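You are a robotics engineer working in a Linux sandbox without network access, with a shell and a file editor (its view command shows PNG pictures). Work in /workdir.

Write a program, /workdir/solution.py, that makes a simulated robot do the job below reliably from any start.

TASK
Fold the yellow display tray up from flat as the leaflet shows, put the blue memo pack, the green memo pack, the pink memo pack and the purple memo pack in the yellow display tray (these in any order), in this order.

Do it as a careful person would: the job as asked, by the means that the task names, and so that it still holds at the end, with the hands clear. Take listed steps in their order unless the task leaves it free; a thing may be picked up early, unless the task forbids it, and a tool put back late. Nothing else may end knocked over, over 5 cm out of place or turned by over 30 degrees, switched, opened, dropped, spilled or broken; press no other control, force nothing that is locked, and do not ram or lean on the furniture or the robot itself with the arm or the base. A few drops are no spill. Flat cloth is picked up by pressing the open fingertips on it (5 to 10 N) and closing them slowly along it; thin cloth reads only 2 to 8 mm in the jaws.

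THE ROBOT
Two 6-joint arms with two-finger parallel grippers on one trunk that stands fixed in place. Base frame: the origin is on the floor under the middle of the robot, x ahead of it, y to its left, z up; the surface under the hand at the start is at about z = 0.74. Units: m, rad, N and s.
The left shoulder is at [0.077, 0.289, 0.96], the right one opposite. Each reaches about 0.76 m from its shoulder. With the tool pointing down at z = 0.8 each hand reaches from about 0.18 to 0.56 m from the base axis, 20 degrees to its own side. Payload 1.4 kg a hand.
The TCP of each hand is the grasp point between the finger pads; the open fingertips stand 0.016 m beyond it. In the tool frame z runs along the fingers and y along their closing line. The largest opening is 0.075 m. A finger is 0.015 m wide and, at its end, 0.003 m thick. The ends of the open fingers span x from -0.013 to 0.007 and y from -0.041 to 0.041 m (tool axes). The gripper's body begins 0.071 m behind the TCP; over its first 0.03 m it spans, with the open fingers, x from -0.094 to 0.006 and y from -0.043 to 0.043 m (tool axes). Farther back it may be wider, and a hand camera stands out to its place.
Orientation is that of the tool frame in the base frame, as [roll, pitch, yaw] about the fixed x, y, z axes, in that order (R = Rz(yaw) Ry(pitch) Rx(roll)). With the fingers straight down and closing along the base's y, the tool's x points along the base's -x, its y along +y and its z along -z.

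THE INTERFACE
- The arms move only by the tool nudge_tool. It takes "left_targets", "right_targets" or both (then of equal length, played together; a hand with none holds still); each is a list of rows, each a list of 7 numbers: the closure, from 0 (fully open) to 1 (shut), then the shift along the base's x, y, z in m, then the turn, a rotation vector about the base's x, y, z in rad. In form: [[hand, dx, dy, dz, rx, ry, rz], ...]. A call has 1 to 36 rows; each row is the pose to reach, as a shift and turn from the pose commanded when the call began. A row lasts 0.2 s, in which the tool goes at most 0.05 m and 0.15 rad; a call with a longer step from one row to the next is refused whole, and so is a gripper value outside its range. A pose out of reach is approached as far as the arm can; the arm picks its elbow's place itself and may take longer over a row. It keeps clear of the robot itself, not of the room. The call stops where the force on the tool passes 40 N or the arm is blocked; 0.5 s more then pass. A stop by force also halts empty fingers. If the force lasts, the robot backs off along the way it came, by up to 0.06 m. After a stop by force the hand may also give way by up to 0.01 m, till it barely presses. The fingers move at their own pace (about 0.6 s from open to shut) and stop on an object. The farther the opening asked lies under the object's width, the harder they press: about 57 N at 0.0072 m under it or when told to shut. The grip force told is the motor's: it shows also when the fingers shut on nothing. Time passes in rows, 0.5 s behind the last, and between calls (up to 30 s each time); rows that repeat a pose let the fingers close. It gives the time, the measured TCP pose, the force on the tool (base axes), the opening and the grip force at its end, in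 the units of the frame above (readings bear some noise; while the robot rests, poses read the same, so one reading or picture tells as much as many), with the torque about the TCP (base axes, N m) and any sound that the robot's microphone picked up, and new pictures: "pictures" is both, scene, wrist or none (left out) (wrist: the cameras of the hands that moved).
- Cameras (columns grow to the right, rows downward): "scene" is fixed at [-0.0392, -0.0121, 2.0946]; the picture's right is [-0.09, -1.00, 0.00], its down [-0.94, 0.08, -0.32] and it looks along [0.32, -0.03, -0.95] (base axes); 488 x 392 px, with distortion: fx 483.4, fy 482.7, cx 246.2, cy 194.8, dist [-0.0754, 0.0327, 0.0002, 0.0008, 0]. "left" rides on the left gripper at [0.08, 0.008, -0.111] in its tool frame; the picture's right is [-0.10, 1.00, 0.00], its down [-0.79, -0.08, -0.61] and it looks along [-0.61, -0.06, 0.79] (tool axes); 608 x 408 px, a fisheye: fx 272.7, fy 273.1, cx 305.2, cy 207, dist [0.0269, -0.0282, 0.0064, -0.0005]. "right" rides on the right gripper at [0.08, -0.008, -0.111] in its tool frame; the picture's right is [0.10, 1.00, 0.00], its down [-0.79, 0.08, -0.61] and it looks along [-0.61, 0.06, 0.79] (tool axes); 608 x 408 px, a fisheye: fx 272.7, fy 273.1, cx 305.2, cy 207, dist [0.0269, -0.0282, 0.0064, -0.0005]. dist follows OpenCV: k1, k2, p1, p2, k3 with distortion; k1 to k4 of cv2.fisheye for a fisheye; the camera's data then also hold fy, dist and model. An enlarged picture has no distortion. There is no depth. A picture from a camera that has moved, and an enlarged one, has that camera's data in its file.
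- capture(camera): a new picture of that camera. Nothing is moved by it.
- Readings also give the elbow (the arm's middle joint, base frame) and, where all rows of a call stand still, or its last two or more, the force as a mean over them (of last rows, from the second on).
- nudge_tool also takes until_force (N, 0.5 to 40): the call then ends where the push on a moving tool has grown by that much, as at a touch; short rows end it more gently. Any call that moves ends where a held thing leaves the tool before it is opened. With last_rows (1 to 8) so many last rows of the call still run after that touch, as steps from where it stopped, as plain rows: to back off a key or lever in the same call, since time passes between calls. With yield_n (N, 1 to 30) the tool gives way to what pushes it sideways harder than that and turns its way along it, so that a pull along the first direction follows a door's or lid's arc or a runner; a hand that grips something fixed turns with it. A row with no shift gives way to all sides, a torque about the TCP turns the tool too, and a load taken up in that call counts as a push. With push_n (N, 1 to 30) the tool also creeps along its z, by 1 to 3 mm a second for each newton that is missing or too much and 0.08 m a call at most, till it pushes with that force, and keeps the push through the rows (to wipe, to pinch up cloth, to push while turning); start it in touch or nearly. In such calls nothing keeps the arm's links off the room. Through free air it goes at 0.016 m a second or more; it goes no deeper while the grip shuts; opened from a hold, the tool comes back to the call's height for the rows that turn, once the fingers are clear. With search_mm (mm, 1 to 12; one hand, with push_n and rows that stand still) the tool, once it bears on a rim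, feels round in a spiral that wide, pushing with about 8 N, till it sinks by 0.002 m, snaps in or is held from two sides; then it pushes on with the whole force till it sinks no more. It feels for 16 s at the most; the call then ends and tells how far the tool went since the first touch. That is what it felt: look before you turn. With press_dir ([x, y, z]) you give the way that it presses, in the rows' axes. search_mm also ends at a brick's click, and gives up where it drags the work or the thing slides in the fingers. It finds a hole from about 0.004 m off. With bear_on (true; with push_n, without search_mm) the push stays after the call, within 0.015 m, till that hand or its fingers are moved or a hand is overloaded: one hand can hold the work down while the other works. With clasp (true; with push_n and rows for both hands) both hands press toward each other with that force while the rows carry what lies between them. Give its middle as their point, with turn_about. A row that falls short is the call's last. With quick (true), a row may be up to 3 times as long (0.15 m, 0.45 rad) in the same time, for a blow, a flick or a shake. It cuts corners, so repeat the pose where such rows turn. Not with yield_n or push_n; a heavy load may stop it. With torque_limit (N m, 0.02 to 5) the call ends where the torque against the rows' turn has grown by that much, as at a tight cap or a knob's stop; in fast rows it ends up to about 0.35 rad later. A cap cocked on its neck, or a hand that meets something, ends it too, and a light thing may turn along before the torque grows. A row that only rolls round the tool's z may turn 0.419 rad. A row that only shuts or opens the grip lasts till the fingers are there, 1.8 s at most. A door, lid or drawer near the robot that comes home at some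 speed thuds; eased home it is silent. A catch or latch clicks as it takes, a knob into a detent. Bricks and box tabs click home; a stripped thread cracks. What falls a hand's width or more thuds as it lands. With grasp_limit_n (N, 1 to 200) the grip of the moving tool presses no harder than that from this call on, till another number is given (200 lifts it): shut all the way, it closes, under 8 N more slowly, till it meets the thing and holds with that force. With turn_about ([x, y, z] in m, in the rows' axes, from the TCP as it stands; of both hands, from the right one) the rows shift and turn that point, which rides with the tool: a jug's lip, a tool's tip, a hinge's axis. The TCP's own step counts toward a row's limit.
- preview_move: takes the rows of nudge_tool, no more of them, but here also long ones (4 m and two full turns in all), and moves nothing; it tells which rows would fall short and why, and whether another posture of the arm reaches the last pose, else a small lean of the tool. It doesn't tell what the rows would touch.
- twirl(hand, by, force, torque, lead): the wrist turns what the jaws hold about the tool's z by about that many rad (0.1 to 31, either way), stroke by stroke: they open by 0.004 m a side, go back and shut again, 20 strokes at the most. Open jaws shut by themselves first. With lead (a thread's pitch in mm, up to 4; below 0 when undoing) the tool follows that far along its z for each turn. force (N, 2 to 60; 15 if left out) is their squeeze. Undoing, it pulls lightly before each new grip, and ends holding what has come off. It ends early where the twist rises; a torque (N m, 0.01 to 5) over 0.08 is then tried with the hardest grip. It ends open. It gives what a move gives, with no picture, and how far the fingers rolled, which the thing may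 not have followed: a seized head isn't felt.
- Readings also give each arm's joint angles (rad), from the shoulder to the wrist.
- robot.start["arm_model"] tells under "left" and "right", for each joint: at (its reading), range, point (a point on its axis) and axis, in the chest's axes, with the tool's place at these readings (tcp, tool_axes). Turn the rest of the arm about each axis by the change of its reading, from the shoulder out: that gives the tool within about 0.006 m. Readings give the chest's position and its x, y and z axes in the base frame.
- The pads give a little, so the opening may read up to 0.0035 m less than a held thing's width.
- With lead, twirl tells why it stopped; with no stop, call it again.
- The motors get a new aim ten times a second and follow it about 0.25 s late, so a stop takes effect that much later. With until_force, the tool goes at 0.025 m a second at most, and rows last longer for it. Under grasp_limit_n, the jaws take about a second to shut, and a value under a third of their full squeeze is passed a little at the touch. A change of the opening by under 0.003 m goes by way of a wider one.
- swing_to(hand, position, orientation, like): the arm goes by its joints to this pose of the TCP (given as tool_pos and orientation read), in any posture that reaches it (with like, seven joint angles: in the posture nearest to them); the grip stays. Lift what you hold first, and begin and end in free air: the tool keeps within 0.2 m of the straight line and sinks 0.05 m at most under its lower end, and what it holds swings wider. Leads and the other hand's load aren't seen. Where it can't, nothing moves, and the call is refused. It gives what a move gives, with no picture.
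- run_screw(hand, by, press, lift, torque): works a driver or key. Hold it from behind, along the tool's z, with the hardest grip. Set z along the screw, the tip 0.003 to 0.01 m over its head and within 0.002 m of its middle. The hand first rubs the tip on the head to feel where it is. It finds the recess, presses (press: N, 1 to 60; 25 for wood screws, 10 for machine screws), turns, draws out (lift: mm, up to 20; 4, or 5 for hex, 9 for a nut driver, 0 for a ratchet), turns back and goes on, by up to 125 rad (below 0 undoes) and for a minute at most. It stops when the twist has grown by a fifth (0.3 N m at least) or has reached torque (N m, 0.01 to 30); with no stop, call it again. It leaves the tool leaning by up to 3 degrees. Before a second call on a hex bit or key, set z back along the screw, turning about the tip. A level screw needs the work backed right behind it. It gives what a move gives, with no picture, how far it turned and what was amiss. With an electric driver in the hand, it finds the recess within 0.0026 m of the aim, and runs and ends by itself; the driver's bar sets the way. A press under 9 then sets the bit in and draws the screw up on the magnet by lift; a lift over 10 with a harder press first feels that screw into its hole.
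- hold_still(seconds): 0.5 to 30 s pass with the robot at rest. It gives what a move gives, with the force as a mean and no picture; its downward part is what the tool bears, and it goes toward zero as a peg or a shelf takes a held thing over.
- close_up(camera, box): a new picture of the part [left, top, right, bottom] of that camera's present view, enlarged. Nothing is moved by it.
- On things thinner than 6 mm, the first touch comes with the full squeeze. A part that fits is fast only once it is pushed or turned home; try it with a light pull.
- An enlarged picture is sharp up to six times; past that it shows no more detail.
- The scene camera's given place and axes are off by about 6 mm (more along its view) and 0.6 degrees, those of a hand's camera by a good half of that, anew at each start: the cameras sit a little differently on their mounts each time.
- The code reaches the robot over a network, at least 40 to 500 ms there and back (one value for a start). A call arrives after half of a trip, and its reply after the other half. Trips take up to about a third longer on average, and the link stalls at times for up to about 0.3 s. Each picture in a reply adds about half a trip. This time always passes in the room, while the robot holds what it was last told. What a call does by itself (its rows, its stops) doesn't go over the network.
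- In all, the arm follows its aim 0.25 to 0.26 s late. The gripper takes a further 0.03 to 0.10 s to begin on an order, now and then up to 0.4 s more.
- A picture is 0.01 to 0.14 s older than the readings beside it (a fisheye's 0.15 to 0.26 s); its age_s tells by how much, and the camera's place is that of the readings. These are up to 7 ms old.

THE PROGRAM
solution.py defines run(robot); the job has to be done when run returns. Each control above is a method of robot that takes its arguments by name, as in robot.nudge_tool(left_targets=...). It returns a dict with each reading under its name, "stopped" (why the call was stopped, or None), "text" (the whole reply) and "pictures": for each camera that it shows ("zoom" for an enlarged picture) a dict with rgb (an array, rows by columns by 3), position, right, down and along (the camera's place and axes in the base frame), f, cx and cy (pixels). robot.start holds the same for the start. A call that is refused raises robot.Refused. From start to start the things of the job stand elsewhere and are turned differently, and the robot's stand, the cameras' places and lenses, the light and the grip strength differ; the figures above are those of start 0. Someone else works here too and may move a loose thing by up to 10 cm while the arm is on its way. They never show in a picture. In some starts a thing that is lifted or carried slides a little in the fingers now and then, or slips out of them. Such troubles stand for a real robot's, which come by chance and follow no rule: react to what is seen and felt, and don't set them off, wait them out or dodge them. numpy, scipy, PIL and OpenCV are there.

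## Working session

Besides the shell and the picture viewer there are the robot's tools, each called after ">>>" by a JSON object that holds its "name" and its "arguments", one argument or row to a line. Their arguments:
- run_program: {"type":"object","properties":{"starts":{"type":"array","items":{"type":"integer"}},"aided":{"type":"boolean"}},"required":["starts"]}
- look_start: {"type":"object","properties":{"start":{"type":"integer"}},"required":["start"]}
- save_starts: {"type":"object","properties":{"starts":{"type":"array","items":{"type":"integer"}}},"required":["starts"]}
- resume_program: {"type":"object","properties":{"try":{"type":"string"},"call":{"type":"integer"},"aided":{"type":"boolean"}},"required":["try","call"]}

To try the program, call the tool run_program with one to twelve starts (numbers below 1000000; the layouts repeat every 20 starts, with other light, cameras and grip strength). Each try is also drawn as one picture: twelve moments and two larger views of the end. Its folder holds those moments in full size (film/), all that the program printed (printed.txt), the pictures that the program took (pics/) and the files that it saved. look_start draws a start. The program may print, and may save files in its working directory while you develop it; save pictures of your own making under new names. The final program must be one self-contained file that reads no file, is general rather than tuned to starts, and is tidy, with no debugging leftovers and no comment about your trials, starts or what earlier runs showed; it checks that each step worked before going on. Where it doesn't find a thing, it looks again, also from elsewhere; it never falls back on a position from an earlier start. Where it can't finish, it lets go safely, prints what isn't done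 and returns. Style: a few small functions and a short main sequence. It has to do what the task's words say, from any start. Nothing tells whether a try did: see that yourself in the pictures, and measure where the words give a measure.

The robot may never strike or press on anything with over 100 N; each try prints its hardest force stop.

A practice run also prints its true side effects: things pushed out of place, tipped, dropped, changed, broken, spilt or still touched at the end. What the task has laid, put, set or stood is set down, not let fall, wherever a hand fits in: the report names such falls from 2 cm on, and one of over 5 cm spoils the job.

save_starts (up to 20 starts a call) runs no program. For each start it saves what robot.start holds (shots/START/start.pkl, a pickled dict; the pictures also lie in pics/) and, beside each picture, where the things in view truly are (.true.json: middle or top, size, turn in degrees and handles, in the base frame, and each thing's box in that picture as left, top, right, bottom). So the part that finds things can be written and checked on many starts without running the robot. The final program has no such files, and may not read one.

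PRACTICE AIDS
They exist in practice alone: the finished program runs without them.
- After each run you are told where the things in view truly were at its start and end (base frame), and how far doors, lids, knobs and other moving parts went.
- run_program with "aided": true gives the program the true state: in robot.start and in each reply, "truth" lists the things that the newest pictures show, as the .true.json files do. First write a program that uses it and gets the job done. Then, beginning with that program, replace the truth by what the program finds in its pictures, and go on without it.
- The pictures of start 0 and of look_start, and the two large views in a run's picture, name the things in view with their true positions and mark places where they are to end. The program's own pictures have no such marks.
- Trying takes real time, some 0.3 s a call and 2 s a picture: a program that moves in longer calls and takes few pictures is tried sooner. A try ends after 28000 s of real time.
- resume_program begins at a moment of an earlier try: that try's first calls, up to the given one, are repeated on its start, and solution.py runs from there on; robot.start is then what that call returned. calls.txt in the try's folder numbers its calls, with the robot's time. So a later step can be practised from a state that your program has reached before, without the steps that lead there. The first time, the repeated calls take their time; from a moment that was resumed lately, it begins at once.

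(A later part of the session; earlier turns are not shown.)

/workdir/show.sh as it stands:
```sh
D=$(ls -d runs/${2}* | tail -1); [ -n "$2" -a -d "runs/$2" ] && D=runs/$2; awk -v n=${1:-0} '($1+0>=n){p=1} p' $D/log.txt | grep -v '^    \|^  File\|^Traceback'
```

```bash
cd /workdir && sh show.sh 296 073_start206 | cut -c1-330 | head -60; ls runs/073_start206 runs/073_start206/film; cat dev.py | head -120
```

```text
296 close_in:934 L[264 186 53] e[-2 -0 -4] F[-0 1 2] w19.7 T[367 10 1] fw=86 rfe=90 lfe=90 rO=89 rT=88 rI=91 bw=89 rbe=90 lbe=90 lO=89 lT=87 lI=92
   pack 297 0 0
298 close_in:934 L[270 187 74] e[3 1 1] F[2 -1 -2] w19.7 T[367 10 1] fw=86 rfe=90 lfe=90 rO=89 rT=88 rI=91 bw=89 rbe=90 lbe=90 lO=89 lT=87 lI=92
   pack 299 2.58 gr[649 193 2]124 T[627 207 0]126
301 slide_pack:957 L[100 352 41] e[12 -2 14] F[6 -4 10] w19.5 T[367 10 1] fw=86 rfe=90 lfe=90 rO=89 rT=88 rI=91 bw=89 rbe=90 lbe=90 lO=89 lT=87 lI=92
## packs_in () went 301
302 let_go:606 R[40 -367 252] e[1 -0 0] F[-3 1 -1] w18.1 T[367 10 1] fw=86 rfe=90 lfe=90 rO=89 rT=88 rI=91 bw=89 rbe=90 lbe=90 lO=89 lT=87 lI=92
303 let_go:606 L[102 353 84] e[2 1 0] F[1 -1 -2] w57.8 T[367 10 1] fw=86 rfe=90 lfe=90 rO=89 rT=88 rI=91 bw=89 rbe=90 lbe=90 lO=89 lT=87 lI=92
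304 overhead:567 R[79 -176 165] e[-1 0 0] F[-5 -3 -3] w0.0 L[-64 162 170] e[2 0 0] F[4 -2 1] w0.0 T[367 10 1] fw=86 rfe=90 lfe=90 rO=89 rT=88 rI=91 bw=89 rbe=90 lbe=90 lO=89 lT=87 lI=92
   fit [305, 306] r 443 336 d [1.1 3.6 -4.1] [376 6 -0] fw=85 rfe=85 lfe=85 rO=91 rT=91 rI=90 bw=90 rbe=87 lbe=87 lO=90 lT=90 lI=90 off [0 -0 0.2 -1.3 0.2 -0.7] dr [-1 -2 -5 -2 -2 2]
   fit [305, 306] r 442 329 d [0.1 0.6 -1.5] [378 7 -1] fw=86 rfe=86 lfe=86 rO=91 rT=91 rI=90 bw=90 rbe=88 lbe=88 lO=90 lT=90 lI=90 off [0.1 0.2 0.2 -1.5 0.2 -0.1] dr [-1 -2 -5 -2 -2 2]
   fit [305, 306] r 438 334 d [0.5 0.3 -0.5] [378 7 -1] fw=86 rfe=86 lfe=86 rO=91 rT=91 rI=90 bw=89 rbe=87 lbe=88 lO=91 lT=90 lI=90 off [0.1 0.3 0.2 -1.5 0.3 0.2] dr [-1 -2 -5 -2 -2 2]
307 find_packs:869 R[-81 -329 251] e[1 -1 1] F[3 -0 1] w0.0 L[-93 313 251] e[1 2 1] F[-4 -0 -3] w0.0 T[367 10 1] fw=86 rfe=90 lfe=90 rO=89 rT=88 rI=91 bw=89 rbe=90 lbe=90 lO=89 lT=87 lI=92
310 find_packs:869 R[38 -366 249] e[-1 0 -1] F[-4 1 -3] w0.0 L[24 353 251] e[-2 -1 1] F[-4 -1 -2] w0.0 T[367 10 1] fw=86 rfe=90 lfe=90 rO=89 rT=88 rI=91 bw=89 rbe=90 lbe=90 lO=89 lT=87 lI=92
   packs 4 bl[413 62 -17]90 T[404 61 3]92 gr[485 379 -7]124 T[462 369 0]127 pi[510 -475 -18]91 T[508 -473 0]94 pu[701 -442 -19]124 T[695 -434 0]127
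313 pick_pack:977 L[-14 253 87] e[-1 -0 -1] F[-1 0 2] w75.0 T[367 10 1] fw=86 rfe=90 lfe=90 rO=89 rT=88 rI=91 bw=89 rbe=90 lbe=90 lO=89 lT=87 lI=92
314 close_in:934 L[102 373 104] e[1 -1 1] F[-6 -1 -0] w75.0 T[367 10 1] fw=86 rfe=90 lfe=90 rO=89 rT=88 rI=91 bw=89 rbe=90 lbe=90 lO=89 lT=87 lI=92
   pack 315 2.7 gr[476 363 -9]126 T[462 369 0]127
316 close_in:934 L[91 360 50] e[-1 2 -0] F[-0 -0 1] w75.0 T[367 10 1] fw=86 rfe=90 lfe=90 rO=89 rT=88 rI=91 bw=89 rbe=90 lbe=90 lO=89 lT=87 lI=92
   pack 317 2.58 gr[481 361 -6]124 T[462 369 0]127
318 pick_pack:979 L[96 356 14] e[-1 -0 12] F[-1 -0 8] w75.0 T[367 10 1] fw=86 rfe=90 lfe=90 rO=89 rT=88 rI=91 bw=89 rbe=90 lbe=90 lO=89 lT=87 lI=92
## TROUBLE packs_in Trouble('the fingers did not get round the pack')
319 let_go:606 L[97 355 84] e[2 -1 0] F[0 0 -2] w75.0 T[367 10 1] fw=86 rfe=90 lfe=90 rO=89 rT=88 rI=91 bw=89 rbe=90 lbe=90 lO=89 lT=87 lI=92
320 let_go:606 R[42 -366 251] e[1 0 0] F[-4 1 -2] w18.1 T[367 10 1] fw=86 rfe=90 lfe=90 rO=89 rT=88 rI=91 bw=89 rbe=90 lbe=90 lO=89 lT=87 lI=92
321 overhead:567 L[-64 162 170] e[2 -0 0] F[5 -0 -0] w0.0 R[80 -175 165] e[-1 -0 -0] F[-4 -2 -1] w0.0 T[367 10 1] fw=86 rfe=90 lfe=90 rO=89 rT=88 rI=91 bw=89 rbe=90 lbe=90 lO=89 lT=87 lI=92
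   fit [322, 323] l 430 338 d [-1.9 -4.7 -1.7] [377 7 -0] fw=85 rfe=85 lfe=85 rO=91 rT=91 rI=90 bw=89 rbe=87 lbe=87 lO=90 lT=90 lI=90 off [0.1 -1.7 -1 0.5 1 -1.9] dr [0 -2 -8 2 -1 -0]
   fit [322, 323] l 432 324 d [-1.1 -1.4 -0.4] [378 7 -1] fw=85 rfe=86 lfe=86 rO=91 rT=91 rI=90 bw=89 rbe=87 lbe=87 lO=90 lT=90 lI=90 off [0.4 -1.7 -0.9 0.2 1.5 -2.1] dr [0 -2 -8 2 -1 -0]
   fit [322, 323] l 420 296 d [-0.4 -0.6 -0.3] [377 7 -1] fw=86 rfe=86 lfe=86 rO=91 rT=91 rI=90 bw=89 rbe=87 lbe=87 lO=91 lT=90 lI=90 off [0.5 -1.7 -0.8 -0 1.7 -2.3] dr [0 -2 -8 2 -1 -0]
324 find_packs:869 L[-94 313 251] e[0 1 1] F[-4 -1 -2] w0.0 R[-79 -331 251] e[1 -2 1] F[3 1 1] w0.0 T[367 10 1] fw=86 rfe=90 lfe=90 rO=89 rT=88 rI=91 bw=89 rbe=90 lbe=90 lO=89 lT=87 lI=92
327 find_packs:869 L[23 352 249] e[-2 -2 -1] F[-4 -2 -2] w0.0 R[40 -365 249] e[-1 0 -1] F[-4 1 -2] w0.0 T[367 10 1] fw=86 rfe=90 lfe=90 rO=89 rT=88 rI=91 bw=89 rbe=90 lbe=90 lO=89 lT=87 lI=92
   packs 4 bl[415 59 -23]90 T[404 61 3]92 gr[488 379 -9]124 T[462 369 0]127 pi[506 -474 -12]91 T[508 -473 0]94 pu[702 -442 -20]127 T[695 -434 0]127
330 pick_pack:977 L[-13 254 86] e[-0 0 -2] F[0 1 2] w75.0 T[367 10 1] fw=86 rfe=90 lfe=90 rO=89 rT=88 rI=91 bw=89 rbe=90 lbe=90 lO=89 lT=87 lI=92
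331 close_in:934 L[104 374 102] e[2 -0 1] F[-7 -1 -0] w75.0 T[367 10 1] fw=86 rfe=90 lfe=90 rO=89 rT=88 rI=91 bw=89 rbe=90 lbe=90 lO=89 lT=87 lI=92
   pack 332 2.7 gr[476 364 -5]126 T[462 369 0]127
333 close_in:934 L[90 360 55] e[-0 0 -0] F[-0 -0 2] w75.0 T[367 10 1] fw=86 rfe=90 lfe=90 rO=89 rT=88 rI=91 bw=89 rbe=90 lbe=90 lO=89 lT=87 lI=92
   pack 334 2.61 gr[481 361 -6]124 T[462 369 0]127
335 pick_pack:979 L[94 356 15] e[-2 -1 13] F[-1 -0 9] w74.8 T[367 10 1] fw=86 rfe=90 lfe=90 rO=89 rT=88 rI=91 bw=89 rbe=90 lbe=90 lO=89 lT=87 lI=92
## TROUBLE packs_in Trouble('the fingers did not get round the pack')
336 let_go:606 R[42 -366 251] e[1 -0 1] F[-4 2 -2] w18.1 T[367 10 1] fw=86 rfe=90 lfe=90 rO=89 rT=88 rI=91 bw=89 rbe=90 lbe=90 lO=89 lT=87 lI=92
337 let_go:606 L[95 353 84] e[1 -2 0] F[-0 -1 -2] w75.0 T[367 10 1] fw=86 rfe=90 lfe=90 rO=89 rT=88 rI=91 bw=89 rbe=90 lbe=90 lO=89 lT=87 lI=92
338 overhead:567 R[81 -175 164] e[-0 -0 -1] F[-5 -2 -2] w0.0 L[-66 162 170] e[0 0 -0] F[4 -2 -0] w0.0 T[367 10 1] fw=86 rfe=90 lfe=90 rO=89 rT=88 rI=91 bw=89 rbe=90 lbe=90 lO=89 lT=87 lI=92
   fit [339, 340] r 426 329 d [-0.9 1.9 -3.8] [377 6 -0] fw=85 rfe=85 lfe=85 rO=91 rT=91 rI=90 bw=89 rbe=87 lbe=87 lO=90 lT=90 lI=90 off [-0 -0.1 0.2 -1.3 0.2 -0.6] dr [0 -3 -4 -3 -2 1]
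   fit [339, 340] r 419 325 d [0.5 0.5 -1.6] [377 7 -1] fw=86 rfe=86 lfe=86 rO=91 rT=91 rI=90 bw=89 rbe=87 lbe=87 lO=90 lT=90 lI=90 off [0 0.2 0.2 -1.5 0.2 -0 ] dr [0 -3 -4 -3 -2 1]
   fit [339, 340] r 419 318 d [0.5 0.5 -1 ] [377 7 -1] fw=86 rfe=86 lfe=86 rO=91 rT=91 rI=90 bw=88 rbe=87 lbe=87 lO=91 lT=90 lI=90 off [0 0.3 0.2 -1.5 0.2 0.3] dr [0 -3 -4 -3 -2 1]
341 find_packs:869 R[-80 -330 251] e[0 -1 1] F[4 -0 3] w0.0 L[-93 313 250] e[1 1 0] F[-3 -1 -2] w0.0 T[367 10 1] fw=86 rfe=90 lfe=90 rO=89 rT=88 rI=91 bw=89 rbe=90 lbe=90 lO=89 lT=87 lI=92
344 find_packs:869 R[40 -364 249] e[-1 2 -1] F[-4 2 -3] w0.0 L[24 352 251] e[-2 -2 1] F[-3 -3 -2] w0.0 T[367 10 1] fw=86 rfe=90 lfe=90 rO=89 rT=88 rI=91 bw=89 rbe=90 lbe=90 lO=89 lT=87 lI=92
   packs 4 bl[421 54 -24]90 T[404 61 3]92 gr[487 379 -10]126 T[462 369 0]127 pi[508 -473 -15]91 T[508 -473 0]94 pu[695 -441 -16]124 T[695 -434 0]127
347 pick_pack:977 L[-16 254 86] e[-3 1 -2] F[-1 -0 2] w74.8 T[367 10 1] fw=86 rfe=90 lfe=90 rO=89 rT=88 rI=91 bw=89 rbe=90 lbe=90 lO=89 lT=87 lI=92
348 close_in:934 L[103 373 101] e[1 -1 1] F[-6 -1 0] w74.8 T[367 10 1] fw=86 rfe=90 lfe=90 rO=89 rT=88 rI=91 bw=89 rbe=90 lbe=90 lO=89 lT=87 lI=92
   pack 349 2.71 gr[476 363 -8]125 T[462 369 0]127
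350 close_in:934 L[90 359 50] e[-2 1 -1] F[0 -0 2] w74.8 T[367 10 1] fw=86 rfe=90 lfe=90 rO=89 rT=88 rI=91 bw=89 rbe=90 lbe=90 lO=89 lT=87 lI=92
   pack 351 2.57 gr[481 361 -6]124 T[462 369 0]127
352 pick_pack:979 L[95 356 15] e[-0 0 13] F[-0 -0 9] w74.5 T[367 10 1] fw=86 rfe=90 lfe=90 rO=89 rT=88 rI=91 bw=89 rbe=90 lbe=90 lO=89 lT=87 lI=92
## TROUBLE packs_in Trouble('the fingers did not get round the pack')
353 let_go:606 L[98 355 83] e[2 -1 -1] F[0 1 -2] w74.8 T[367 10 1] fw=86 rfe=90 lfe=90 rO=89 rT=88 rI=91 bw=89 rbe=90 lbe=90 lO=89 lT=87 lI=92
354 let_go:606 R[43 -366 250] e[1 -1 0] F[-4 1 -2] w18.1 T[367 10 1] fw=86 rfe=90 lfe=90 rO=89 rT=88 rI=91 bw=89 rbe=90 lbe=90 lO=89 lT=87 lI=92
355 overhead:567 L[-64 161 170] e[2 -1 0] F[3 -2 -1] w0.0 R[81 -175 165] e[-0 -0 -0] F[-5 -2 -1] w0.0 T[367 10 1] fw=86 rfe=90 lfe=90 rO=89 rT=88 rI=91 bw=89 rbe=90 lbe=90 lO=89 lT=87 lI=92
   fit [356, 357] l 423 327 d [-1.6 -4.3 -1.2] [376 7 -0] fw=84 rfe=85 lfe=86 rO=91 rT=91 rI=90 bw=88 rbe=87 lbe=87 lO=91 lT=90 lI=90 off [0.1 -1.8 -1 0.6 1.1 -2.1] dr [0 -3 -8 2 -2 -1]
   fit [356, 357] l 420 326 d [-1.1 -1.4 -0.6] [377 7 -1] fw=85 rfe=85 lfe=86 rO=91 rT=91 rI=90 bw=88 rbe=87 lbe=87 lO=91 lT=90 lI=90 off [0.4 -1.7 -0.9 0.3 1.5 -2.2] dr [0 -3 -8 2 -2 -1]
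   fit [356, 357] l 421 293 d [-0.3 -0.7 -0.3] [377 7 -1] fw=86 rfe=86 lfe=87 rO=91 rT=91 rI=90 bw=88 rbe=87 lbe=87 lO=91 lT=90 lI=90 off [0.6 -1.7 -0.9 0.1 1.8 -2.4] dr [0 -3 -8 2 -2 -1]
runs/073_start206:
calls.txt
film
film.png
log.txt
pics
printed.txt
solution.py
states.pkl
views.pkl

runs/073_start206/film:
00_0s.png
01_54s.png
02_101s.png
03_179s.png
04_253s.png
05_405s.png
06_566s.png
07_830s.png
08_974s.png
09_1205s.png
10_1414s.png
11_1710s.png
# ---- development only
import pickle, traceback
np.set_printoptions(precision=1,suppress=True,linewidth=220)
LOG=open('log.txt','w'); ST={'ang':{},'packs':{},'views':[]}; ARMS=[]
def say(*a): print(re.sub(r'(?<=\S) +',' ',re.sub(r'\.(?=[ \]])','',' '.join(map(str,a)))).replace('[ ','[').replace(' z0 t0',''),file=LOG,flush=True)
SG0={'front':-1,'back':1,'right':-1,'left':1}
def hname(n):
    w=n.split(); SG={k:v*ST['flip'] for k,v in SG0.items()}
    if w[-1]=='ear': return ('ear',SG[w[1]],SG[w[0]])
    if len(w)==2: return ('wall',SG[w[0]])
    return ('top' if w[2]=='top' else w[1],SG[w[0]])
def short(k): return {'wall':lambda:'fb'[k[1]>0]+'w','ear':lambda:'rl'[k[2]>0]+'fb'[k[1]>0]+'e'}.get(k[0],lambda:'rl'[k[1]>0]+k[0][0].upper())()
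def angs(d): return ' '.join(f'{short(k)}={d[k]:.0f}' for k in HINGES if k in d and abs(d[k])>1.5)
def note(r):
    ST['r']=r
    if 'truth' not in r: return
    num=0;T={t['name'][20:]:t for t in r['truth'] if t['name'].startswith('yellow') and not(len(t['name'])<21 and t['centre'][2]>.83)}
    for t in r['truth']:
        if 'pack' in t['name']: ST['packs'][t['name'].split()[0]]=t
    if '' in T and 'flip' not in ST: ST['flip']=-1 if T['']['yaw']>0 else 1
    for n,t in T.items():
        if 'now' in t: ST['ang'][hname(n)]=t['now']
    if '' in T:
        c=T[''];ST['c']=c; ST['place']=np.r_[c['centre'][:2],np.radians((c['yaw']+180)%180-90)]
def tstat(): return f"T{(ST['place']*[1e3,1e3,57.3]).round()} z{ST['c']['centre'][2]*1e3-741:.0f} t{ST['c']['tilt']} {angs(ST['ang'])}" if 'c' in ST else ''
def balls(a,q,width):
    T=np.eye(4);P=[];A=[]
    for p,ax,an in zip(a.points,a.axes,q-a.rest): P.append(apply(T,p));A.append(T[:3,:3]@ax);T=T@about(p,ax*an)
    T=T@a.tool; w=width/2
    B=[(0,s*(w+3),8,7) for s in(1,-1)]+[(-14,s*(w+4),-16,17) for s in(1,-1)]+[(x,s*(w+8),-52,18) for s in(1,-1) for x in(-8,-44,-80)]
    B+=[(x,y,-80,17) for x in(-6,-44,-82) for y in(-32,0,32)]+[(-82,0,-102,18)]+[(-44,0,z,31) for z in(-105,-135,-165,-185)]
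    B+=[(x,0,-125,10) for x in(5,30,55)]+[(92,0,-126,27)]
    B=np.array(B,float)/1e3; C=list(apply(T,B[:,:3])); r=list(B[:,3])
    w0=apply(T,mm(-44,0,-168)); out=A[4]*np.sign(A[4]@(P[4]-w0))
    C+=[w0+out*0.066,(P[3]+w0)/2+out*0.04,P[3]+A[3]*0.015,P[3]-A[3]*0.015]; r+=[0.036,0.033,0.036,0.036]
    d=P[3]-P[2]; up=unit(np.cross(d,A[3])); e=P[2]+up*0.058+d*0.057
    for f in np.linspace(0,0.85,6): C.append(e+(P[3]-e)*f); r.append(0.038)
    for f in np.linspace(0,1,6): C.append(P[1]+(P[2]-P[1])*f); r.append(0.042)
    return np.array(C),np.array(r)
def gap(a,b):
    D=np.linalg.norm(a[0][:,None]-b[0][None],axis=2)-a[1][:,None]-b[1][None]
    return round(D.min()*1e3),tuple(map(int,np.unravel_index(D.argmin(),D.shape)))
class Spy:
    def __init__(s,robot):
        s.robot=robot; s.start=dict(robot.start); s.Refused=robot.Refused; s.n=RESUME[0]; note(s.start); s.start['pictures']=dict(s.start.get('pictures',{}))
        if 'left_tool_pos' not in s.start: s.start={**robot.hold_still(seconds=.5),**s.start}; s.n+=1
        for c in('scene','left','right'):
            if c not in s.start['pictures']: r=robot.capture(camera=c); s.n+=1; note(r); s.start['pictures'].update(r['pictures'])
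    def __getattr__(s,name):
        def call(**kw):
            r=getattr(s.robot,name)(**kw); s.n+=1; ST['n']=s.n; note(r)
            extra=[l for l in r['text'].split('\n') if l and not l.startswith(('clock','left_','right_','chest','left joints','right joints','stops so far'))]
            if extra and name not in('capture','close_up'): say('  !!',s.n,name,extra)
            return r
        return call
def keep():
    t=ST.get('tray'); ST.setdefault('states',{})[ST.get('n')]=pickle.dumps(([{k:(tuple(v) if isinstance(v,Key) else v) for k,v in vars(a).items() if k in('offset','mount','hold','source','droop','key','way','commanded','overhead_offset')} for a in sorted(ARMS,key=lambda a:-a.side)],t and dict(vars(t))))
_init=Arm.__init__
def init(s,*a): _init(s,*a); ARMS.append(s)
Arm.__init__=init
_move=move
def move(plans,*a,**kw):
    paths=fill_in({m:[m.key]+k for m,k in plans.items()},25,.09); q={m:m.joints for m in ARMS}; w={m:m.width for m in ARMS}; worst=body=(999,); lim=(9,)
    for i in range(len(next(iter(paths.values())))):
        for m,p in paths.items():
            q[m],ok=m.inverse(p[i].frame,q[m]); w[m]=p[i].opening; d=np.minimum(q[m]-m.limits[:,0],m.limits[:,1]-q[m]); lim=min(lim,(float(d.min().round(2)) if ok else -1,m.name,int(d.argmin())+1,i))
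            C,r=(b[:-12] for b in balls(m,q[m],w[m])); g=np.linalg.norm(np.maximum(np.abs(C-[-.83,0,.84])-[1,.43,.025],0),axis=1)-r; body=min(body,(round(g.min()*1e3),m.name,int(g.argmin()),i))
        worst=min(worst,gap(*[balls(m,q[m],w[m]) for m in ARMS])+(i,))
    who=[f.name+':'+str(f.lineno) for f in traceback.extract_stack()[:-1] if f.name not in('grip','work')][-1]
    brace=traceback.extract_stack()[-2].name=='work'
    if worst[0]<15: say('  GAP',who,worst)
    if body[0]<-4: say('  GAP BODY',who,body)
    if lim[0]<0.08: say('  LIMIT',who,lim)
    ST['plan']=q
    try: _move(plans,*a,**kw)
    finally:
        keep()
        W=on_table(*ST['tray'].place) if 'tray' in ST else np.eye(4); r=ST['r']
        say(ST.get('n'),who,*[f"{m.name[0].upper()}{(apply(np.linalg.inv(W)@m.frame(),mm(2,0,16))*1e3).round()} e{(change(plans[m][-1].frame,m.frame())[:3]*1e3@W[:3,:3]).round()} F{(np.array(r[m.name+'_contact_force'])@W[:3,:3]).round()} w{m.width:.1f}" for m in list(plans)[:1 if brace else 2]],tstat())
_vinit=View.__init__
def vinit(s,arm):
    _vinit(s,arm); s.n=ST['n']; t=ST.get('tray')
    ST['views'].append(dict(n=s.n,name=arm.name,reply={k:v for k,v in ST['r'].items() if k!='pictures'},lens={k:v for k,v in s.lens.items() if k!='rgb'},offset=arm.offset.copy(),mount=arm.mount.copy(),tplace=ST.get('place'),tang=dict(ST['ang']),place=t and t.place.copy(),ang=t and dict(t.angles),who=[f.name for f in traceback.extract_stack()[-5:-1]],png=cv2.imencode('.png',np.asarray(s.lens['rgb']))[1]))
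View.__init__=vinit
_tinit=Tray.__init__
def tinit(s,*a): _tinit(s,*a); ST['tray']=s
Tray.__init__=tinit
_fit=Tray.fit
def fit(s,views,*a,**kw):
    if 'fake' in ST: return np.zeros(200)
    rel=lambda:apply(np.linalg.inv(s.frame())@views[0].arm.frame(),mm(0,0,16))*1e3
    b=rel(); e=_fit(s,views,*a,**kw); keep()
    say('   fit',[v.n for v in views],views[0].arm.name[0],len(e),(np.abs(e)<1).sum(),'d',rel()-b,(s.place*[1e3,1e3,57.3]).round(),angs(s.angles),'off',np.degrees(views[0].arm.offset),*(['dr',(views[0].arm.droop*1e3).round()] if len(views)>1 else []))
    return e
Tray.fit=fit
def zoom(robot,P,half=55):
    if 'fake' in ST: return
    p=robot.start['pictures']['scene']; c=(P-p['position'])@np.array([p['right'],p['down'],p['along']]).T; x,y=c[:2]/c[2]*p['f']+[p['cx'],p['cy']]
    robot.close_up(camera='scene',box=[int(x-half),int(y-half*.8),int(x+half),int(y+half*.8)])
def devrun(f):
    def run(robot):
        try: f(Spy(robot))
        except Exception: say(traceback.format_exc()); print('EXC')
        finally:
            if 'fake' not in ST: pickle.dump(({k:v for k,v in robot.start.items() if k!='pictures'},ST['views']),open('views.pkl','wb')); pickle.dump(ST.get('states'),open('states.pkl','wb'))
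    return run
def snap(arm): View(arm)
def setup(robot,mounts=((1.5,-1.9,1.6),(-2,6.4,-2.9))):
    L,R=Arm(robot,LEFT),Arm(robot,RIGHT); L.other,R.other=R,L; tray=Tray(); tray.place=ST['place']; tray.angles.update(ST['ang']); L.mount,R.mount=mm(*mounts)
    if RESUME[1]:
        A,t=pickle.loads(RESUME[1]); vars(tray).update(t)
        for a,d in zip((L,R),A): vars(a).update({k:Key(*v) if isinstance(v,tuple) else v for k,v in d.items()})
    return L,R,tray
```

```bash
cd /workdir && cat pics.py; python3 pics.py 073_start206 2 1 315 317; grep -n "mount" runs/073_start206/log.txt | head; grep -n "def find_mount" -A28 src/3_tray.py; sh show.sh 255 073_start206 | cut -c1-150 | head -45
```

```text
"pics.py run cols scale n..  : montage of logged wrist views by call number"
import sys,pickle,glob,cv2,numpy as np
from PIL import Image
d=sorted(glob.glob('runs/'+(sys.argv[1] if sys.argv[1]!='-' else '')+('' if 'start' in sys.argv[1] else '*')))[-1]; st,V=pickle.load(open(d+'/views.pkl','rb')); cols=int(sys.argv[2]); s=float(sys.argv[3]); T=[]
for a in sys.argv[4:]:
    lo,hi=(a.split('-')*2)[:2]
    for v in V:
        if int(lo)<=v['n']<=int(hi):
            im=cv2.resize(cv2.imdecode(v['png'],1),None,fx=s,fy=s,interpolation=cv2.INTER_AREA); cv2.putText(im,f"{v['n']}{v['name'][0]}",(2,14),0,0.5,(255,60,60),1); T.append(im)
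T+=[T[0]*0]*(-len(T)%cols)
Image.fromarray(np.vstack([np.hstack(T[i:i+cols]) for i in range(0,len(T),cols)])).save('v/a.png')
7:   mount right [-2.4 -2 6.2]
8:   mount left [0 0 0]
83:def find_mount(view):
84-    """Finds the camera's true place on the hand from where it sees the fingertips."""
85-    arm = view.arm
86-    tips = np.array([mm(4.6, side * (arm.width / 2 + 2), 15) for side in (-1, 1)])
87-    seen = np.array([fingertip(view, guess) for guess in view.pixels(tips, arm.camera)])
88-
89-    def misfit(mount):
90-        return 3 * (view.pixels(tips - mount, arm.camera) - seen).ravel()
91-
92-    mount = np.zeros(3)
93-    for _ in range(3):
94-        mount = robust_step(misfit, mount, np.zeros(3), mm(150, 150, 150), 50)
95-    if np.abs(misfit(mount)).max() < 3 and np.linalg.norm(mount) < 0.013:
96-        arm.mount = mount
97-
98-
99-# ---------------------------------------------------------------- the tray
100-
101-THICK = 3
102-WALL_HINGE, WALL_EDGE, EAR_HINGE, END_HINGE = 99, 147.5, 115.5, 118
103-FLAP = ('outer', 'top', 'inner')
104-
105-Panel = namedtuple('Panel', 'parent hinge axis outline')
106-
107-
108-def blank_panels():
109-    """The panels of the flat blank by name. Each outline ends where its hinge begins."""
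110-    def panel(parent, hinge, outline, signs):
111-        outline = np.c_[mm(*outline) * signs, np.full(len(outline), THICK / 2000)]
255 lock_flap:790 R[-0 -115 49] e[-0 -2 -1] F[-2 -0 27] w6.1 T[362 9 1] fw=85 rfe=90 lfe=90 rO=89 rT=87 rI=92 bw=89 rbe=90 lbe=90 lO=89 lT=87 lI=92
256 lock_flap:788 R[-0 -114 51] e[-0 1 11] F[0 -1 9] w6.7 T[362 9 1] fw=85 rfe=90 lfe=90 rO=89 rT=88 rI=91 bw=89 rbe=90 lbe=90 lO=89 lT=87 lI=92
257 lock_flap:790 R[-1 -114 49] e[-1 1 -1] F[-2 -1 27] w6.7 T[362 9 1] fw=85 rfe=90 lfe=90 rO=89 rT=88 rI=91 bw=89 rbe=90 lbe=90 lO=89 lT=87 lI=92
258 lock_flap:788 R[-3 -109 52] e[-2 2 12] F[1 -1 8] w6.7 T[362 9 1] fw=85 rfe=90 lfe=90 rO=89 rT=88 rI=91 bw=89 rbe=90 lbe=90 lO=89 lT=87 lI=92
259 lock_flap:790 R[-1 -113 50] e[-1 -2 0] F[-0 0 27] w6.5 T[362 9 1] fw=85 rfe=90 lfe=90 rO=89 rT=88 rI=91 bw=89 rbe=90 lbe=90 lO=89 lT=87 lI=92
## end_closed (-1,) went 259
260 let_go:606 R[-1 -115 85] e[-0 -2 1] F[-0 1 -2] w30.7 T[362 9 1] fw=85 rfe=90 lfe=90 rO=89 rT=88 rI=91 bw=89 rbe=90 lbe=90 lO=89 lT=87 lI=92
261 let_go:606 L[106 61 84] e[3 2 -0] F[0 0 -3] w22.5 T[362 9 1] fw=85 rfe=90 lfe=90 rO=89 rT=88 rI=91 bw=89 rbe=90 lbe=90 lO=89 lT=87 lI=92
262 overhead:567 R[82 -172 165] e[-2 -0 0] F[6 3 0] w0.0 L[-53 170 171] e[2 1 1] F[4 -2 -0] w0.0 T[362 9 1] fw=85 rfe=90 lfe=90 rO=89 rT=88 rI=91 bw=8
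   fit [263, 264] r 432 349 d [0.1 3.1 -3.8] [372 6 -0] fw=85 rfe=85 lfe=85 rO=90 rT=90 rI=90 bw=89 rbe=87 lbe=90 lO=89 lT=91 lI=90 off [0 -0.1 0.2 -1
   fit [263, 264] r 414 341 d [0.2 0.4 -1 ] [373 7 -1] fw=85 rfe=85 lfe=86 rO=91 rT=90 rI=90 bw=89 rbe=87 lbe=90 lO=90 lT=91 lI=90 off [0.1 0.1 0.2 -1
   fit [263, 264] r 425 328 d [-0 0.4 -0.9] [374 7 -1] fw=86 rfe=86 lfe=86 rO=91 rT=91 rI=90 bw=89 rbe=87 lbe=90 lO=90 lT=91 lI=90 off [0.1 0.2 0.2 -1
## end_closed (-1,) done 264
265 find_packs:869 R[-80 -330 251] e[-1 -1 1] F[3 0 2] w0.0 L[-88 313 250] e[-0 1 0] F[-3 -1 -1] w0.0 T[362 9 1] fw=86 rfe=90 lfe=90 rO=89 rT=88 rI=91
268 find_packs:869 R[42 -365 250] e[0 1 0] F[-3 2 -2] w0.0 L[31 351 251] e[-1 -2 1] F[-4 -2 -2] w0.0 T[362 9 1] fw=86 rfe=90 lfe=90 rO=89 rT=88 rI=91 
   packs 4 bl[438 374 -1]45 T[426 364 0]48 gr[648 213 -7]123 T[627 207 0]126 pi[513 -475 -16]92 T[508 -473 0]94 pu[707 -442 -20]125 T[695 -434 0]127
271 pick_pack:977 L[-9 254 87] e[-2 1 -1] F[-1 0 2] w75.0 T[362 9 1] fw=86 rfe=90 lfe=90 rO=89 rT=88 rI=91 bw=89 rbe=90 lbe=90 lO=89 lT=87 lI=92
272 close_in:934 L[61 367 109] e[2 -1 1] F[-5 -2 0] w75.0 T[362 9 1] fw=86 rfe=90 lfe=90 rO=89 rT=88 rI=91 bw=89 rbe=90 lbe=90 lO=89 lT=87 lI=92
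   pack 273 2.8 bl[439 376 -1]46 T[426 364 0]48
274 close_in:934 L[59 370 59] e[-1 -0 -0] F[-1 -1 1] w75.0 T[362 9 1] fw=86 rfe=90 lfe=90 rO=89 rT=88 rI=91 bw=89 rbe=90 lbe=90 lO=89 lT=87 lI=92
   pack 275 2.78 bl[441 376 -1]46 T[426 364 0]48
276 pick_pack:979 L[60 369 13] e[-2 -1 7] F[1 0 7] w75.0 T[362 9 1] fw=86 rfe=90 lfe=90 rO=89 rT=88 rI=91 bw=89 rbe=90 lbe=90 lO=89 lT=87 lI=92
277 pick_pack:981 L[58 373 13] e[-3 2 6] F[-5 -2 5] w55.2 T[362 9 1] fw=86 rfe=90 lfe=90 rO=89 rT=88 rI=91 bw=89 rbe=90 lbe=90 lO=89 lT=87 lI=92
278 pick_pack:983 L[64 369 73] e[2 -1 -4] F[-1 1 -3] w55.2 T[362 9 1] fw=86 rfe=90 lfe=90 rO=89 rT=88 rI=91 bw=89 rbe=90 lbe=90 lO=89 lT=87 lI=92
279 lay_pack:1007 L[41 45 74] e[0 -2 -4] F[-6 4 -1] w55.2 T[362 9 1] fw=86 rfe=90 lfe=90 rO=89 rT=88 rI=91 bw=89 rbe=90 lbe=90 lO=89 lT=87 lI=92
   fit [280] l 75 67 d [2.5 3.4 -2.7] [372 4 -0] fw=86 rfe=86 lfe=86 rO=89 rT=91 rI=90 bw=90 rbe=87 lbe=90 lO=90 lT=91 lI=90 off [0.2 -1.4 -0.8 -0.2 1
281 lay_pack:1010 L[39 48 17] e[-2 1 6] F[-1 -0 10] w55.2 T[362 9 1] fw=86 rfe=90 lfe=90 rO=89 rT=88 rI=91 bw=89 rbe=90 lbe=90 lO=89 lT=87 lI=92
282 lay_pack:1012 L[41 46 68] e[1 -1 -2] F[1 -1 -3] w66.1 T[367 10 1] fw=86 rfe=90 lfe=90 rO=89 rT=88 rI=91 bw=89 rbe=90 lbe=90 lO=89 lT=87 lI=92
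## packs_in () went 282
283 let_go:606 R[44 -365 252] e[1 0 0] F[-3 2 -2] w18.1 T[367 10 1] fw=86 rfe=90 lfe=90 rO=89 rT=88 rI=91 bw=89 rbe=90 lbe=90 lO=89 lT=87 lI=92
284 let_go:606 L[43 45 83] e[1 -1 -1] F[-0 -0 -2] w75.0 T[367 10 1] fw=86 rfe=90 lfe=90 rO=89 rT=88 rI=91 bw=89 rbe=90 lbe=90 lO=89 lT=87 lI=92
285 overhead:567 R[82 -175 165] e[-1 -1 -0] F[-5 -4 -1] w0.0 L[-58 163 170] e[0 -2 -0] F[3 -2 0] w0.0 T[367 10 1] fw=86 rfe=90 lfe=90 rO=89 rT=88 rI=9
   fit [286, 287] r 420 335 d [-0.2 2.8 -4 ] [376 7 -0] fw=84 rfe=85 lfe=85 rO=90 rT=91 rI=90 bw=90 rbe=88 lbe=90 lO=89 lT=90 lI=90 off [0 -0 0.2 -1.4
   fit [286, 287] r 436 322 d [0.1 0.7 -1.5] [377 7 -0] fw=85 rfe=85 lfe=86 rO=91 rT=91 rI=90 bw=90 rbe=88 lbe=88 lO=90 lT=90 lI=90 off [0.2 0.2 0.2 -
   fit [286, 287] r 425 319 d [0.3 0.4 -0.4] [378 7 -1] fw=86 rfe=86 lfe=86 rO=91 rT=91 rI=90 bw=89 rbe=87 lbe=88 lO=91 lT=90 lI=90 off [0.2 0.2 0.2 -
288 find_packs:869 R[-84 -330 252] e[0 -1 2] F[3 1 2] w0.0 L[-91 312 250] e[1 1 -0] F[-4 -1 -2] w0.0 T[367 10 1] fw=86 rfe=90 lfe=90 rO=89 rT=88 rI=91
291 find_packs:869 R[36 -365 250] e[-1 2 -0] F[-4 1 -3] w0.0 L[26 351 251] e[-1 -2 1] F[-3 -2 -2] w0.0 T[367 10 1] fw=86 rfe=90 lfe=90 rO=89 rT=88 rI=
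   packs 4 bl[415 61 -23]90 T[404 61 3]92 gr[656 207 -18]120 T[627 207 0]126 pi[507 -472 -8]91 T[508 -473 0]94 pu[706 -441 -20]124 T[695 -434 0]127
294 close_in:934 L[274 205 90] e[-1 1 -2] F[-8 2 1] w19.7 T[367 10 1] fw=86 rfe=90 lfe=90 rO=89 rT=88 rI=91 bw=89 rbe=90 lbe=90 lO=89 lT=87 lI=92
   pack 295 2.66 gr[647 190 -2]126 T[627 207 0]126
296 close_in:934 L[264 186 53] e[-2 -0 -4] F[-0 1 2] w19.7 T[367 10 1] fw=86 rfe=90 lfe=90 rO=89 rT=88 rI=91 bw=89 rbe=90 lbe=90 lO=89 lT=87 lI=92
   pack 297 0 0
298 close_in:934 L[270 187 74] e[3 1 1] F[2 -1 -2] w19.7 T[367 10 1] fw=86 rfe=90 lfe=90 rO=89 rT=88 rI=91 bw=89 rbe=90 lbe=90 lO=89 lT=87 lI=92
   pack 299 2.58 gr[649 193 2]124 T[627 207 0]126
301 slide_pack:957 L[100 352 41] e[12 -2 14] F[6 -4 10] w19.5 T[367 10 1] fw=86 rfe=90 lfe=90 rO=89 rT=88 rI=91 bw=89 rbe=90 lbe=90 lO=89 lT=87 lI=92
```

View /workdir/v/a.png

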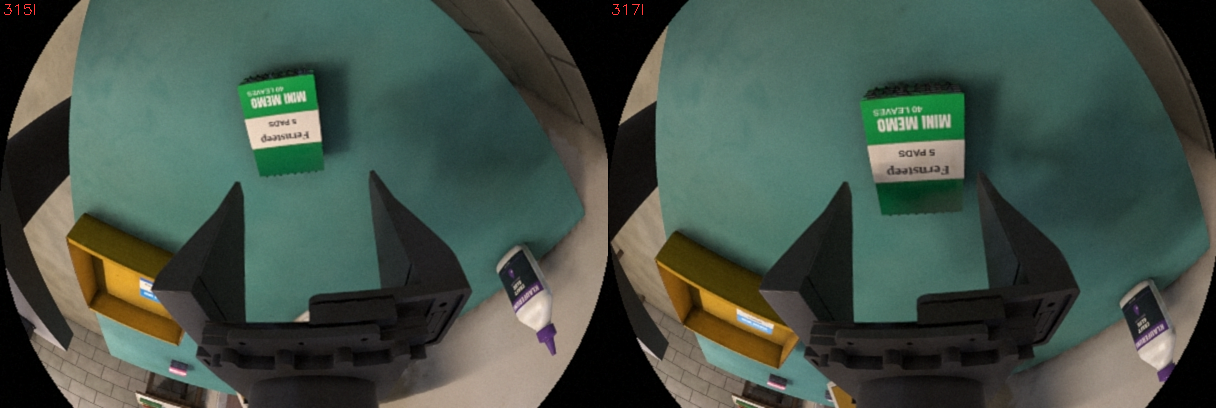

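```bash
cd /workdir && sed -n 1,97p src/3_tray.py; head -12 runs/073_start206/log.txt | cut -c1-200; grep -h "mount" runs/07[0-3]*/log.txt runs/06[0-6]*/log.txt | grep -c . ; grep "mount.*\[0 0 0\]" runs/0[5-7]*/log.txt; cat exp.py | head -60; cat try.py
```

```text
# ---------------------------------------------------------------- pictures

class View:
    """A new picture from an arm's camera."""

    def __init__(self, arm):
        self.arm, self.lens = arm, arm.robot.capture(camera=arm.name)['pictures'][arm.name]
        arm.joints = arm.inverse(camera_frame(self.lens) @ np.linalg.inv(arm.camera), arm.joints)[0]
        self.joints, self.in_tool = arm.joints, pose(arm.mount) @ arm.camera
        self.rgb = np.asarray(self.lens['rgb'], np.float32)

    def camera(self, offset=None):
        return self.arm.forward(self.joints + (self.arm.offset if offset is None else offset))[0] @ self.in_tool

    def pixels(self, points, camera=None):
        """Where points of the base frame appear through the fisheye lens."""
        local = apply(np.linalg.inv(self.camera() if camera is None else camera), points)
        angle = np.arctan2(np.linalg.norm(local[..., :2], axis=-1), local[..., 2])
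        radius = angle * np.polyval(np.r_[self.lens['dist'][::-1], 1], np.minimum(angle, 1.6) ** 2)
        focal, middle = [self.lens['f'], self.lens['fy']], [self.lens['cx'], self.lens['cy']]
        return unit(local[..., :2]) * radius[..., None] * focal + middle

    def spot(self, pixel, height):
        """The point at a height over the table that appears at this pixel."""
        bearing, camera = (pixel - [self.lens['cx'], self.lens['cy']]) / self.lens['f'], self.camera()
        ray = camera[:3, :3] @ rot([-bearing[1], bearing[0], 0]) @ UP
        return camera[:3, 3] + ray * (TABLE + height - camera[2, 3]) / min(ray[2], -0.01)

    def colours(self, pixels):
        """Red, green and blue at these pixels; black outside the picture."""
        return [map_coordinates(self.rgb[..., c], [pixels[..., 1], pixels[..., 0]], order=1) for c in range(3)]


def is_card(red, green, blue):
    return (red - blue > 0.35 * (red + blue + 20)) & (red > green) & (green > 0.55 * red)


def is_table(red, green, blue):
    return green - red > 0.08 * (green + red + 10)


def is_ground(red, green, blue):
    """Table, floor or paper: what shows behind the tray, unlike the dark hands in front of it."""
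    return is_table(red, green, blue) | (red + blue > 160) & (blue > 0.7 * red)


def filled(shape, outlines):
    """A mask of the pixels within any of the outlines."""
    mask = np.zeros(shape[:2], np.uint8)
    for outline in outlines:
        cv2.fillPoly(mask, [(outline * 16).round().astype(np.int32)], 1, shift=4)
    return mask


def total(weights, outlines):
    mask = filled(weights.shape, outlines)
    return cv2.mean(weights, mask)[0] * cv2.countNonZero(mask)


def climb(score, state, steps):
    """Goes from a state to the nearest peak of score, in ever smaller steps."""
    best = score(state)
    for scale in (1, 1 / 2, 1 / 4, 1 / 8, 1 / 16):
        while True:
            trials = state + np.vstack([np.diag(steps), -np.diag(steps)]) * scale
            scores = [score(trial) for trial in trials]
            if max(scores) <= best:
                break
            state, best = trials[np.argmax(scores)], max(scores)
    return state


def fingertip(view, guess):
    """The pixel of the grey finger's tip near a guess."""
    grid = guess + np.stack(np.meshgrid(np.arange(-25, 25, 0.25), np.arange(-25, 35, 0.25)), -1)
    colours = view.colours(grid)
    grey = np.uint8(~is_card(*colours) & ~is_table(*colours))
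    parts = label(cv2.morphologyEx(grey, cv2.MORPH_OPEN, np.ones((9, 9))))[0]
    finger = grid[parts == np.bincount(parts[-1], parts[-1] > 0).argmax()]
    return finger[finger[:, 1] < finger[0, 1] + 3].mean(0)


def find_mount(view):
    """Finds the camera's true place on the hand from where it sees the fingertips."""
    arm = view.arm
    tips = np.array([mm(4.6, side * (arm.width / 2 + 2), 15) for side in (-1, 1)])
    seen = np.array([fingertip(view, guess) for guess in view.pixels(tips, arm.camera)])

    def misfit(mount):
        return 3 * (view.pixels(tips - mount, arm.camera) - seen).ravel()

    mount = np.zeros(3)
    for _ in range(3):
        mount = robust_step(misfit, mount, np.zeros(3), mm(150, 150, 150), 50)
    if np.abs(misfit(mount)).max() < 3 and np.linalg.norm(mount) < 0.013:
        arm.mount = mount

1 overhead:567 R[104 -169 163] e[-1 1 -2] F[-4 -2 -1] w0.0 L[-38 170 168] e[-3 -0 -2] F[3 -3 0] w0.0 T[412 -182 23] 
   fit [2, 3] r 303 292 d [-1.5 7.9 -2.7] [410 -193 22] off [-0.3 0.4 0.2 -1.1 0.9 -1 ] dr [-0 -2 0 -0 1 -0]
   fit [2, 3] r 308 303 d [-1.9 -0.2 0.7] [414 -192 22] off [-0.4 0.3 0.2 -1.5 0.9 -1 ] dr [-0 -2 0 -0 1 -0]
   fit [2, 3] r 310 306 d [-1.1 0.1 0.4] [416 -191 22] off [-0.3 0.2 0.3 -1.7 0.9 -1.1] dr [-0 -2 0 -0 1 -0]
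## blank_found () done 3
4 hands_found:1058 R[-26 -115 48] e[-1 -0 -2] F[-0 -0 2] w74.8 L[-24 118 48] e[1 3 -2] F[-1 5 1] w74.5 T[412 -182 23] 
   mount right [-2.4 -2 6.2]
   mount left [0 0 0]
7 overhead:567 R[44 5 162] e[-1 0 -3] F[6 -0 1] w0.0 L[43 373 169] e[-0 0 -1] F[1 -3 1] w0.0 T[412 -182 23] 
   fit [8, 9] r 302 299 d [-2.3 4.1 5.5] [418 -189 23] off [-0.2 -0.4 -0 -1 0.6 -1.3] dr [0 -4 -1 -0 1 1]
   fit [8, 9] r 300 297 d [-0.3 -0.1 0.1] [418 -188 23] off [-0.3 -0.5 0 -1 0.6 -1.4] dr [0 -4 -1 -0 1 1]
   fit [8, 9] r 299 296 d [-0.2 -0.1 0.1] [419 -188 23] off [-0.3 -0.5 0 -1.1 0.6 -1.5] dr [0 -4 -1 -0 1 1]
56
runs/060_start22/log.txt:   mount left [0 0 0]
runs/060_start23/log.txt:   mount left [0 0 0]
runs/060_start26/log.txt:   mount right [0 0 0]
runs/060_start26/log.txt:   mount left [0 0 0]
runs/060_start33/log.txt:   mount right [0 0 0]
runs/066_start28/log.txt:   mount left [0 0 0]
runs/066_start34/log.txt:   mount right [0 0 0]
runs/070_start116/log.txt:   mount right [0 0 0]
runs/070_start116/log.txt:   mount left [0 0 0]
runs/073_start202/log.txt:   mount right [0 0 0]
runs/073_start205/log.txt:   mount right [0 0 0]
runs/073_start206/log.txt:   mount left [0 0 0]
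runs/073_start213/log.txt:   mount right [0 0 0]
runs/073_start213/log.txt:   mount left [0 0 0]
runs/073_start217/log.txt:   mount left [0 0 0]
runs/073_start219/log.txt:   mount left [0 0 0]
_ensure=ensure
def ensure(job,arms,tray,step,*d,**kw):
    def s(*a):
        try: r=step(*a)
        except Exception as e: say('## TROUBLE',step.__name__,repr(e)); raise
        say('##',step.__name__,d,'done' if r else 'went',ST['n']); return r
    _ensure(job,arms,tray,s,*d,**kw)
_pack_in=pack_in
def pk(c,F):
    t=ST['packs'].get(c); return f"{c[:2]}{(F[:3,3]*1e3-[0,0,740]).round()}{np.degrees(np.arctan2(F[1,0],F[0,0]))%180:.0f}"+(f" T{(np.array(t['centre'])*1e3-[0,0,754]).round()}{(t['yaw']+90)%180:.0f}" if t else '')
def pack_in(v,c):
    q,F=_pack_in(v,c)
    if traceback.extract_stack()[-2].name=='close_in': say('   pack',v.n,round(q,2),q and pk(c,F))
    return q,F
_fp=find_packs
def find_packs(arms):
    p,v=_fp(arms); say('   packs',len(v),*[pk(c,F) for c,F in p.items()]); return p,v
_fm=find_mount
def find_mount(v): _fm(v); say('   mount',v.arm.name,v.arm.mount*1e3)
def run(robot):
    L,R,tray=setup(robot); arms=[R,L]
    let_go(arms); survey(arms,tray)
    ensure('x',arms,tray,blank_ready,tries=6)
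```

```bash
cd /workdir && ls *.py; ls runs | tail -60 | tr '\n' ' '; cat src/1_geom.py | head -90; sed -n 1,40p off.py 2>/dev/null
```

```text
ba.py
cam.py
cls.py
coll.py
dev.py
dry.py
e.py
ed.py
ends.py
exp.py
exp_fold.py
exp_wall.py
fit0.py
fr.py
kin.py
lib.py
mont.py
off.py
pics.py
reach.py
rect.py
solution.py
t1.py
t2.py
tab.py
tfind.py
tmap.py
top.py
try.py
059_start29 059_start33 059_start37 059_start38 060_start21 060_start22 060_start23 060_start26 060_start27 060_start33 061_start23 062_start23 063_start22 064_start22 065_start22 066_start20 066_start23 066_start25 066_start28 066_start30 066_start31 066_start32 066_start34 067_start100 067_start101 067_start102 067_start103 067_start104 067_start105 067_start106 067_start107 067_start108 067_start109 068_start110 068_start111 068_start112 068_start113 068_start114 068_start115 068_start116 068_start117 068_start118 068_start119 069_start23 070_start101 070_start105 070_start110 070_start112 070_start116 070_start119 071_start23 072_start105 073_start202 073_start205 073_start206 073_start213 073_start214 073_start216 073_start217 073_start219 """Folds the display tray up from its flat blank and puts the four memo packs in it.

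Tray axes: u runs from the front wall to the back wall, v to the left, z up from the table.
Places on the tray are given in mm and degrees, everything else in m and rad.
"""
import re
from collections import namedtuple
from contextlib import suppress

import cv2
import numpy as np
from scipy.ndimage import label, map_coordinates
from scipy.spatial.transform import Rotation

TABLE = 0.74
DOWN = np.diag([-1.0, 1.0, -1.0])
UP = np.array([0.0, 0.0, 1.0])
FRONT, BACK, RIGHT, LEFT = -1, 1, -1, 1


class Trouble(Exception):
    """A step did not go as planned."""


def expect(condition, complaint):
    if not condition:
        raise Trouble(complaint)


# ---------------------------------------------------------------- geometry

def mm(*values):
    return np.array(values, float) / 1000


def rot(vector):
    return cv2.Rodrigues(np.array(vector, float))[0]


def pose(position, axes=np.eye(3)):
    frame = np.eye(4)
    frame[:3, :3], frame[:3, 3] = axes, position
    return frame


def on_table(x, y, turn):
    return pose([x, y, TABLE], rot(UP * turn))


BASE = on_table(0, 0, 0)


def about(point, vector):
    """The turn by a rotation vector about a point."""
    axes = rot(vector)
    return pose(point - axes @ point, axes)


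def apply(frame, points):
    return points @ frame[:3, :3].T + frame[:3, 3]


def change(a, b):
    """Shift and rotation vector that lead from frame a to frame b."""
    return np.r_[b[:3, 3] - a[:3, 3], Rotation.from_matrix(b[:3, :3] @ a[:3, :3].T).as_rotvec()]


def between(a, b, share):
    step = change(a, b) * share
    return pose(a[:3, 3] + step[:3], rot(step[3:]) @ a[:3, :3])


def strides(a, b, shift, turn):
    """How many steps of this size lie between two frames."""
    step = change(a, b)
    return max(np.linalg.norm(step[:3]) / shift, np.linalg.norm(step[3:]) / turn)


def unit(vectors):
    return vectors / (np.linalg.norm(vectors, axis=-1, keepdims=True) + 1e-12)


def cos_sin(degrees):
    return np.cos(np.radians(degrees)), np.sin(np.radians(degrees))


def square_axes(columns):
    left, _, right = np.linalg.svd(np.array(columns, float).T)
    return left @ right

import sys,json,pickle,os
os.system('cat src/*.py dev.py > v/lib.py'); os.chdir('v'); exec(compile(open('lib.py').read(),'v/lib.py','exec')); os.chdir('..')
class Still:
    def __init__(s,n): s.start=pickle.load(open(f'shots/{n}/start.pkl','rb'))
def two(n=0):
    r=Still(n); return Arm(r,LEFT),Arm(r,RIGHT)
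def solve(a,k):
    q=a.joints
    for s in(.25,.5,.75,1): q,ok=a.inverse(between(a.frame(),k.frame,s),q)
    return q,(np.minimum(q-a.limits[:,0],a.limits[:,1]-q).min() if ok else -1)
def pair(L,kl,R,kr):
    (a,ma),(b,mb)=solve(L,kl),solve(R,kr); return gap(balls(L,a,kl.opening),balls(R,b,kr.opening))[0],round(float(ma),2),round(float(mb),2)
import glob
def logged(run):
    d=sorted(glob.glob('runs/'+(run if run!='-' else '')+('' if 'start' in run else '*')))[-1]; st,V=pickle.load(open(d+'/views.pkl','rb')); n=int(d.split('start')[1])
    r=Still(n%20); arms={a.name:a for a in(Arm(r,LEFT),Arm(r,RIGHT))}; out={}
    for w in V:
        v=View.__new__(View); a=v.arm=arms[w['name']]; v.lens=w['lens']; v.rgb=cv2.imdecode(w['png'],1).astype(np.float32); v.n=w['n']; v.w=w
        v.joints=solve(a,Key(camera_frame(v.lens)@np.linalg.inv(a.camera),0,0))[0]; v.in_tool=pose(w['mount'])@a.camera; out[v.n]=v
    return out
def shot(n):
    r=Still(n); out=[]
    T={}
    for c in('scene','left','right'):
        for t in json.load(open(f'shots/{n}/pics/000_{c}.true.json'))['things']: T[t['name']]=t
    for a in(Arm(r,LEFT),Arm(r,RIGHT)):
        r.capture=lambda camera:r.start; v=View.__new__(View); _vinit(v,a); v.n=0; out.append(v)
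    return out,T
```

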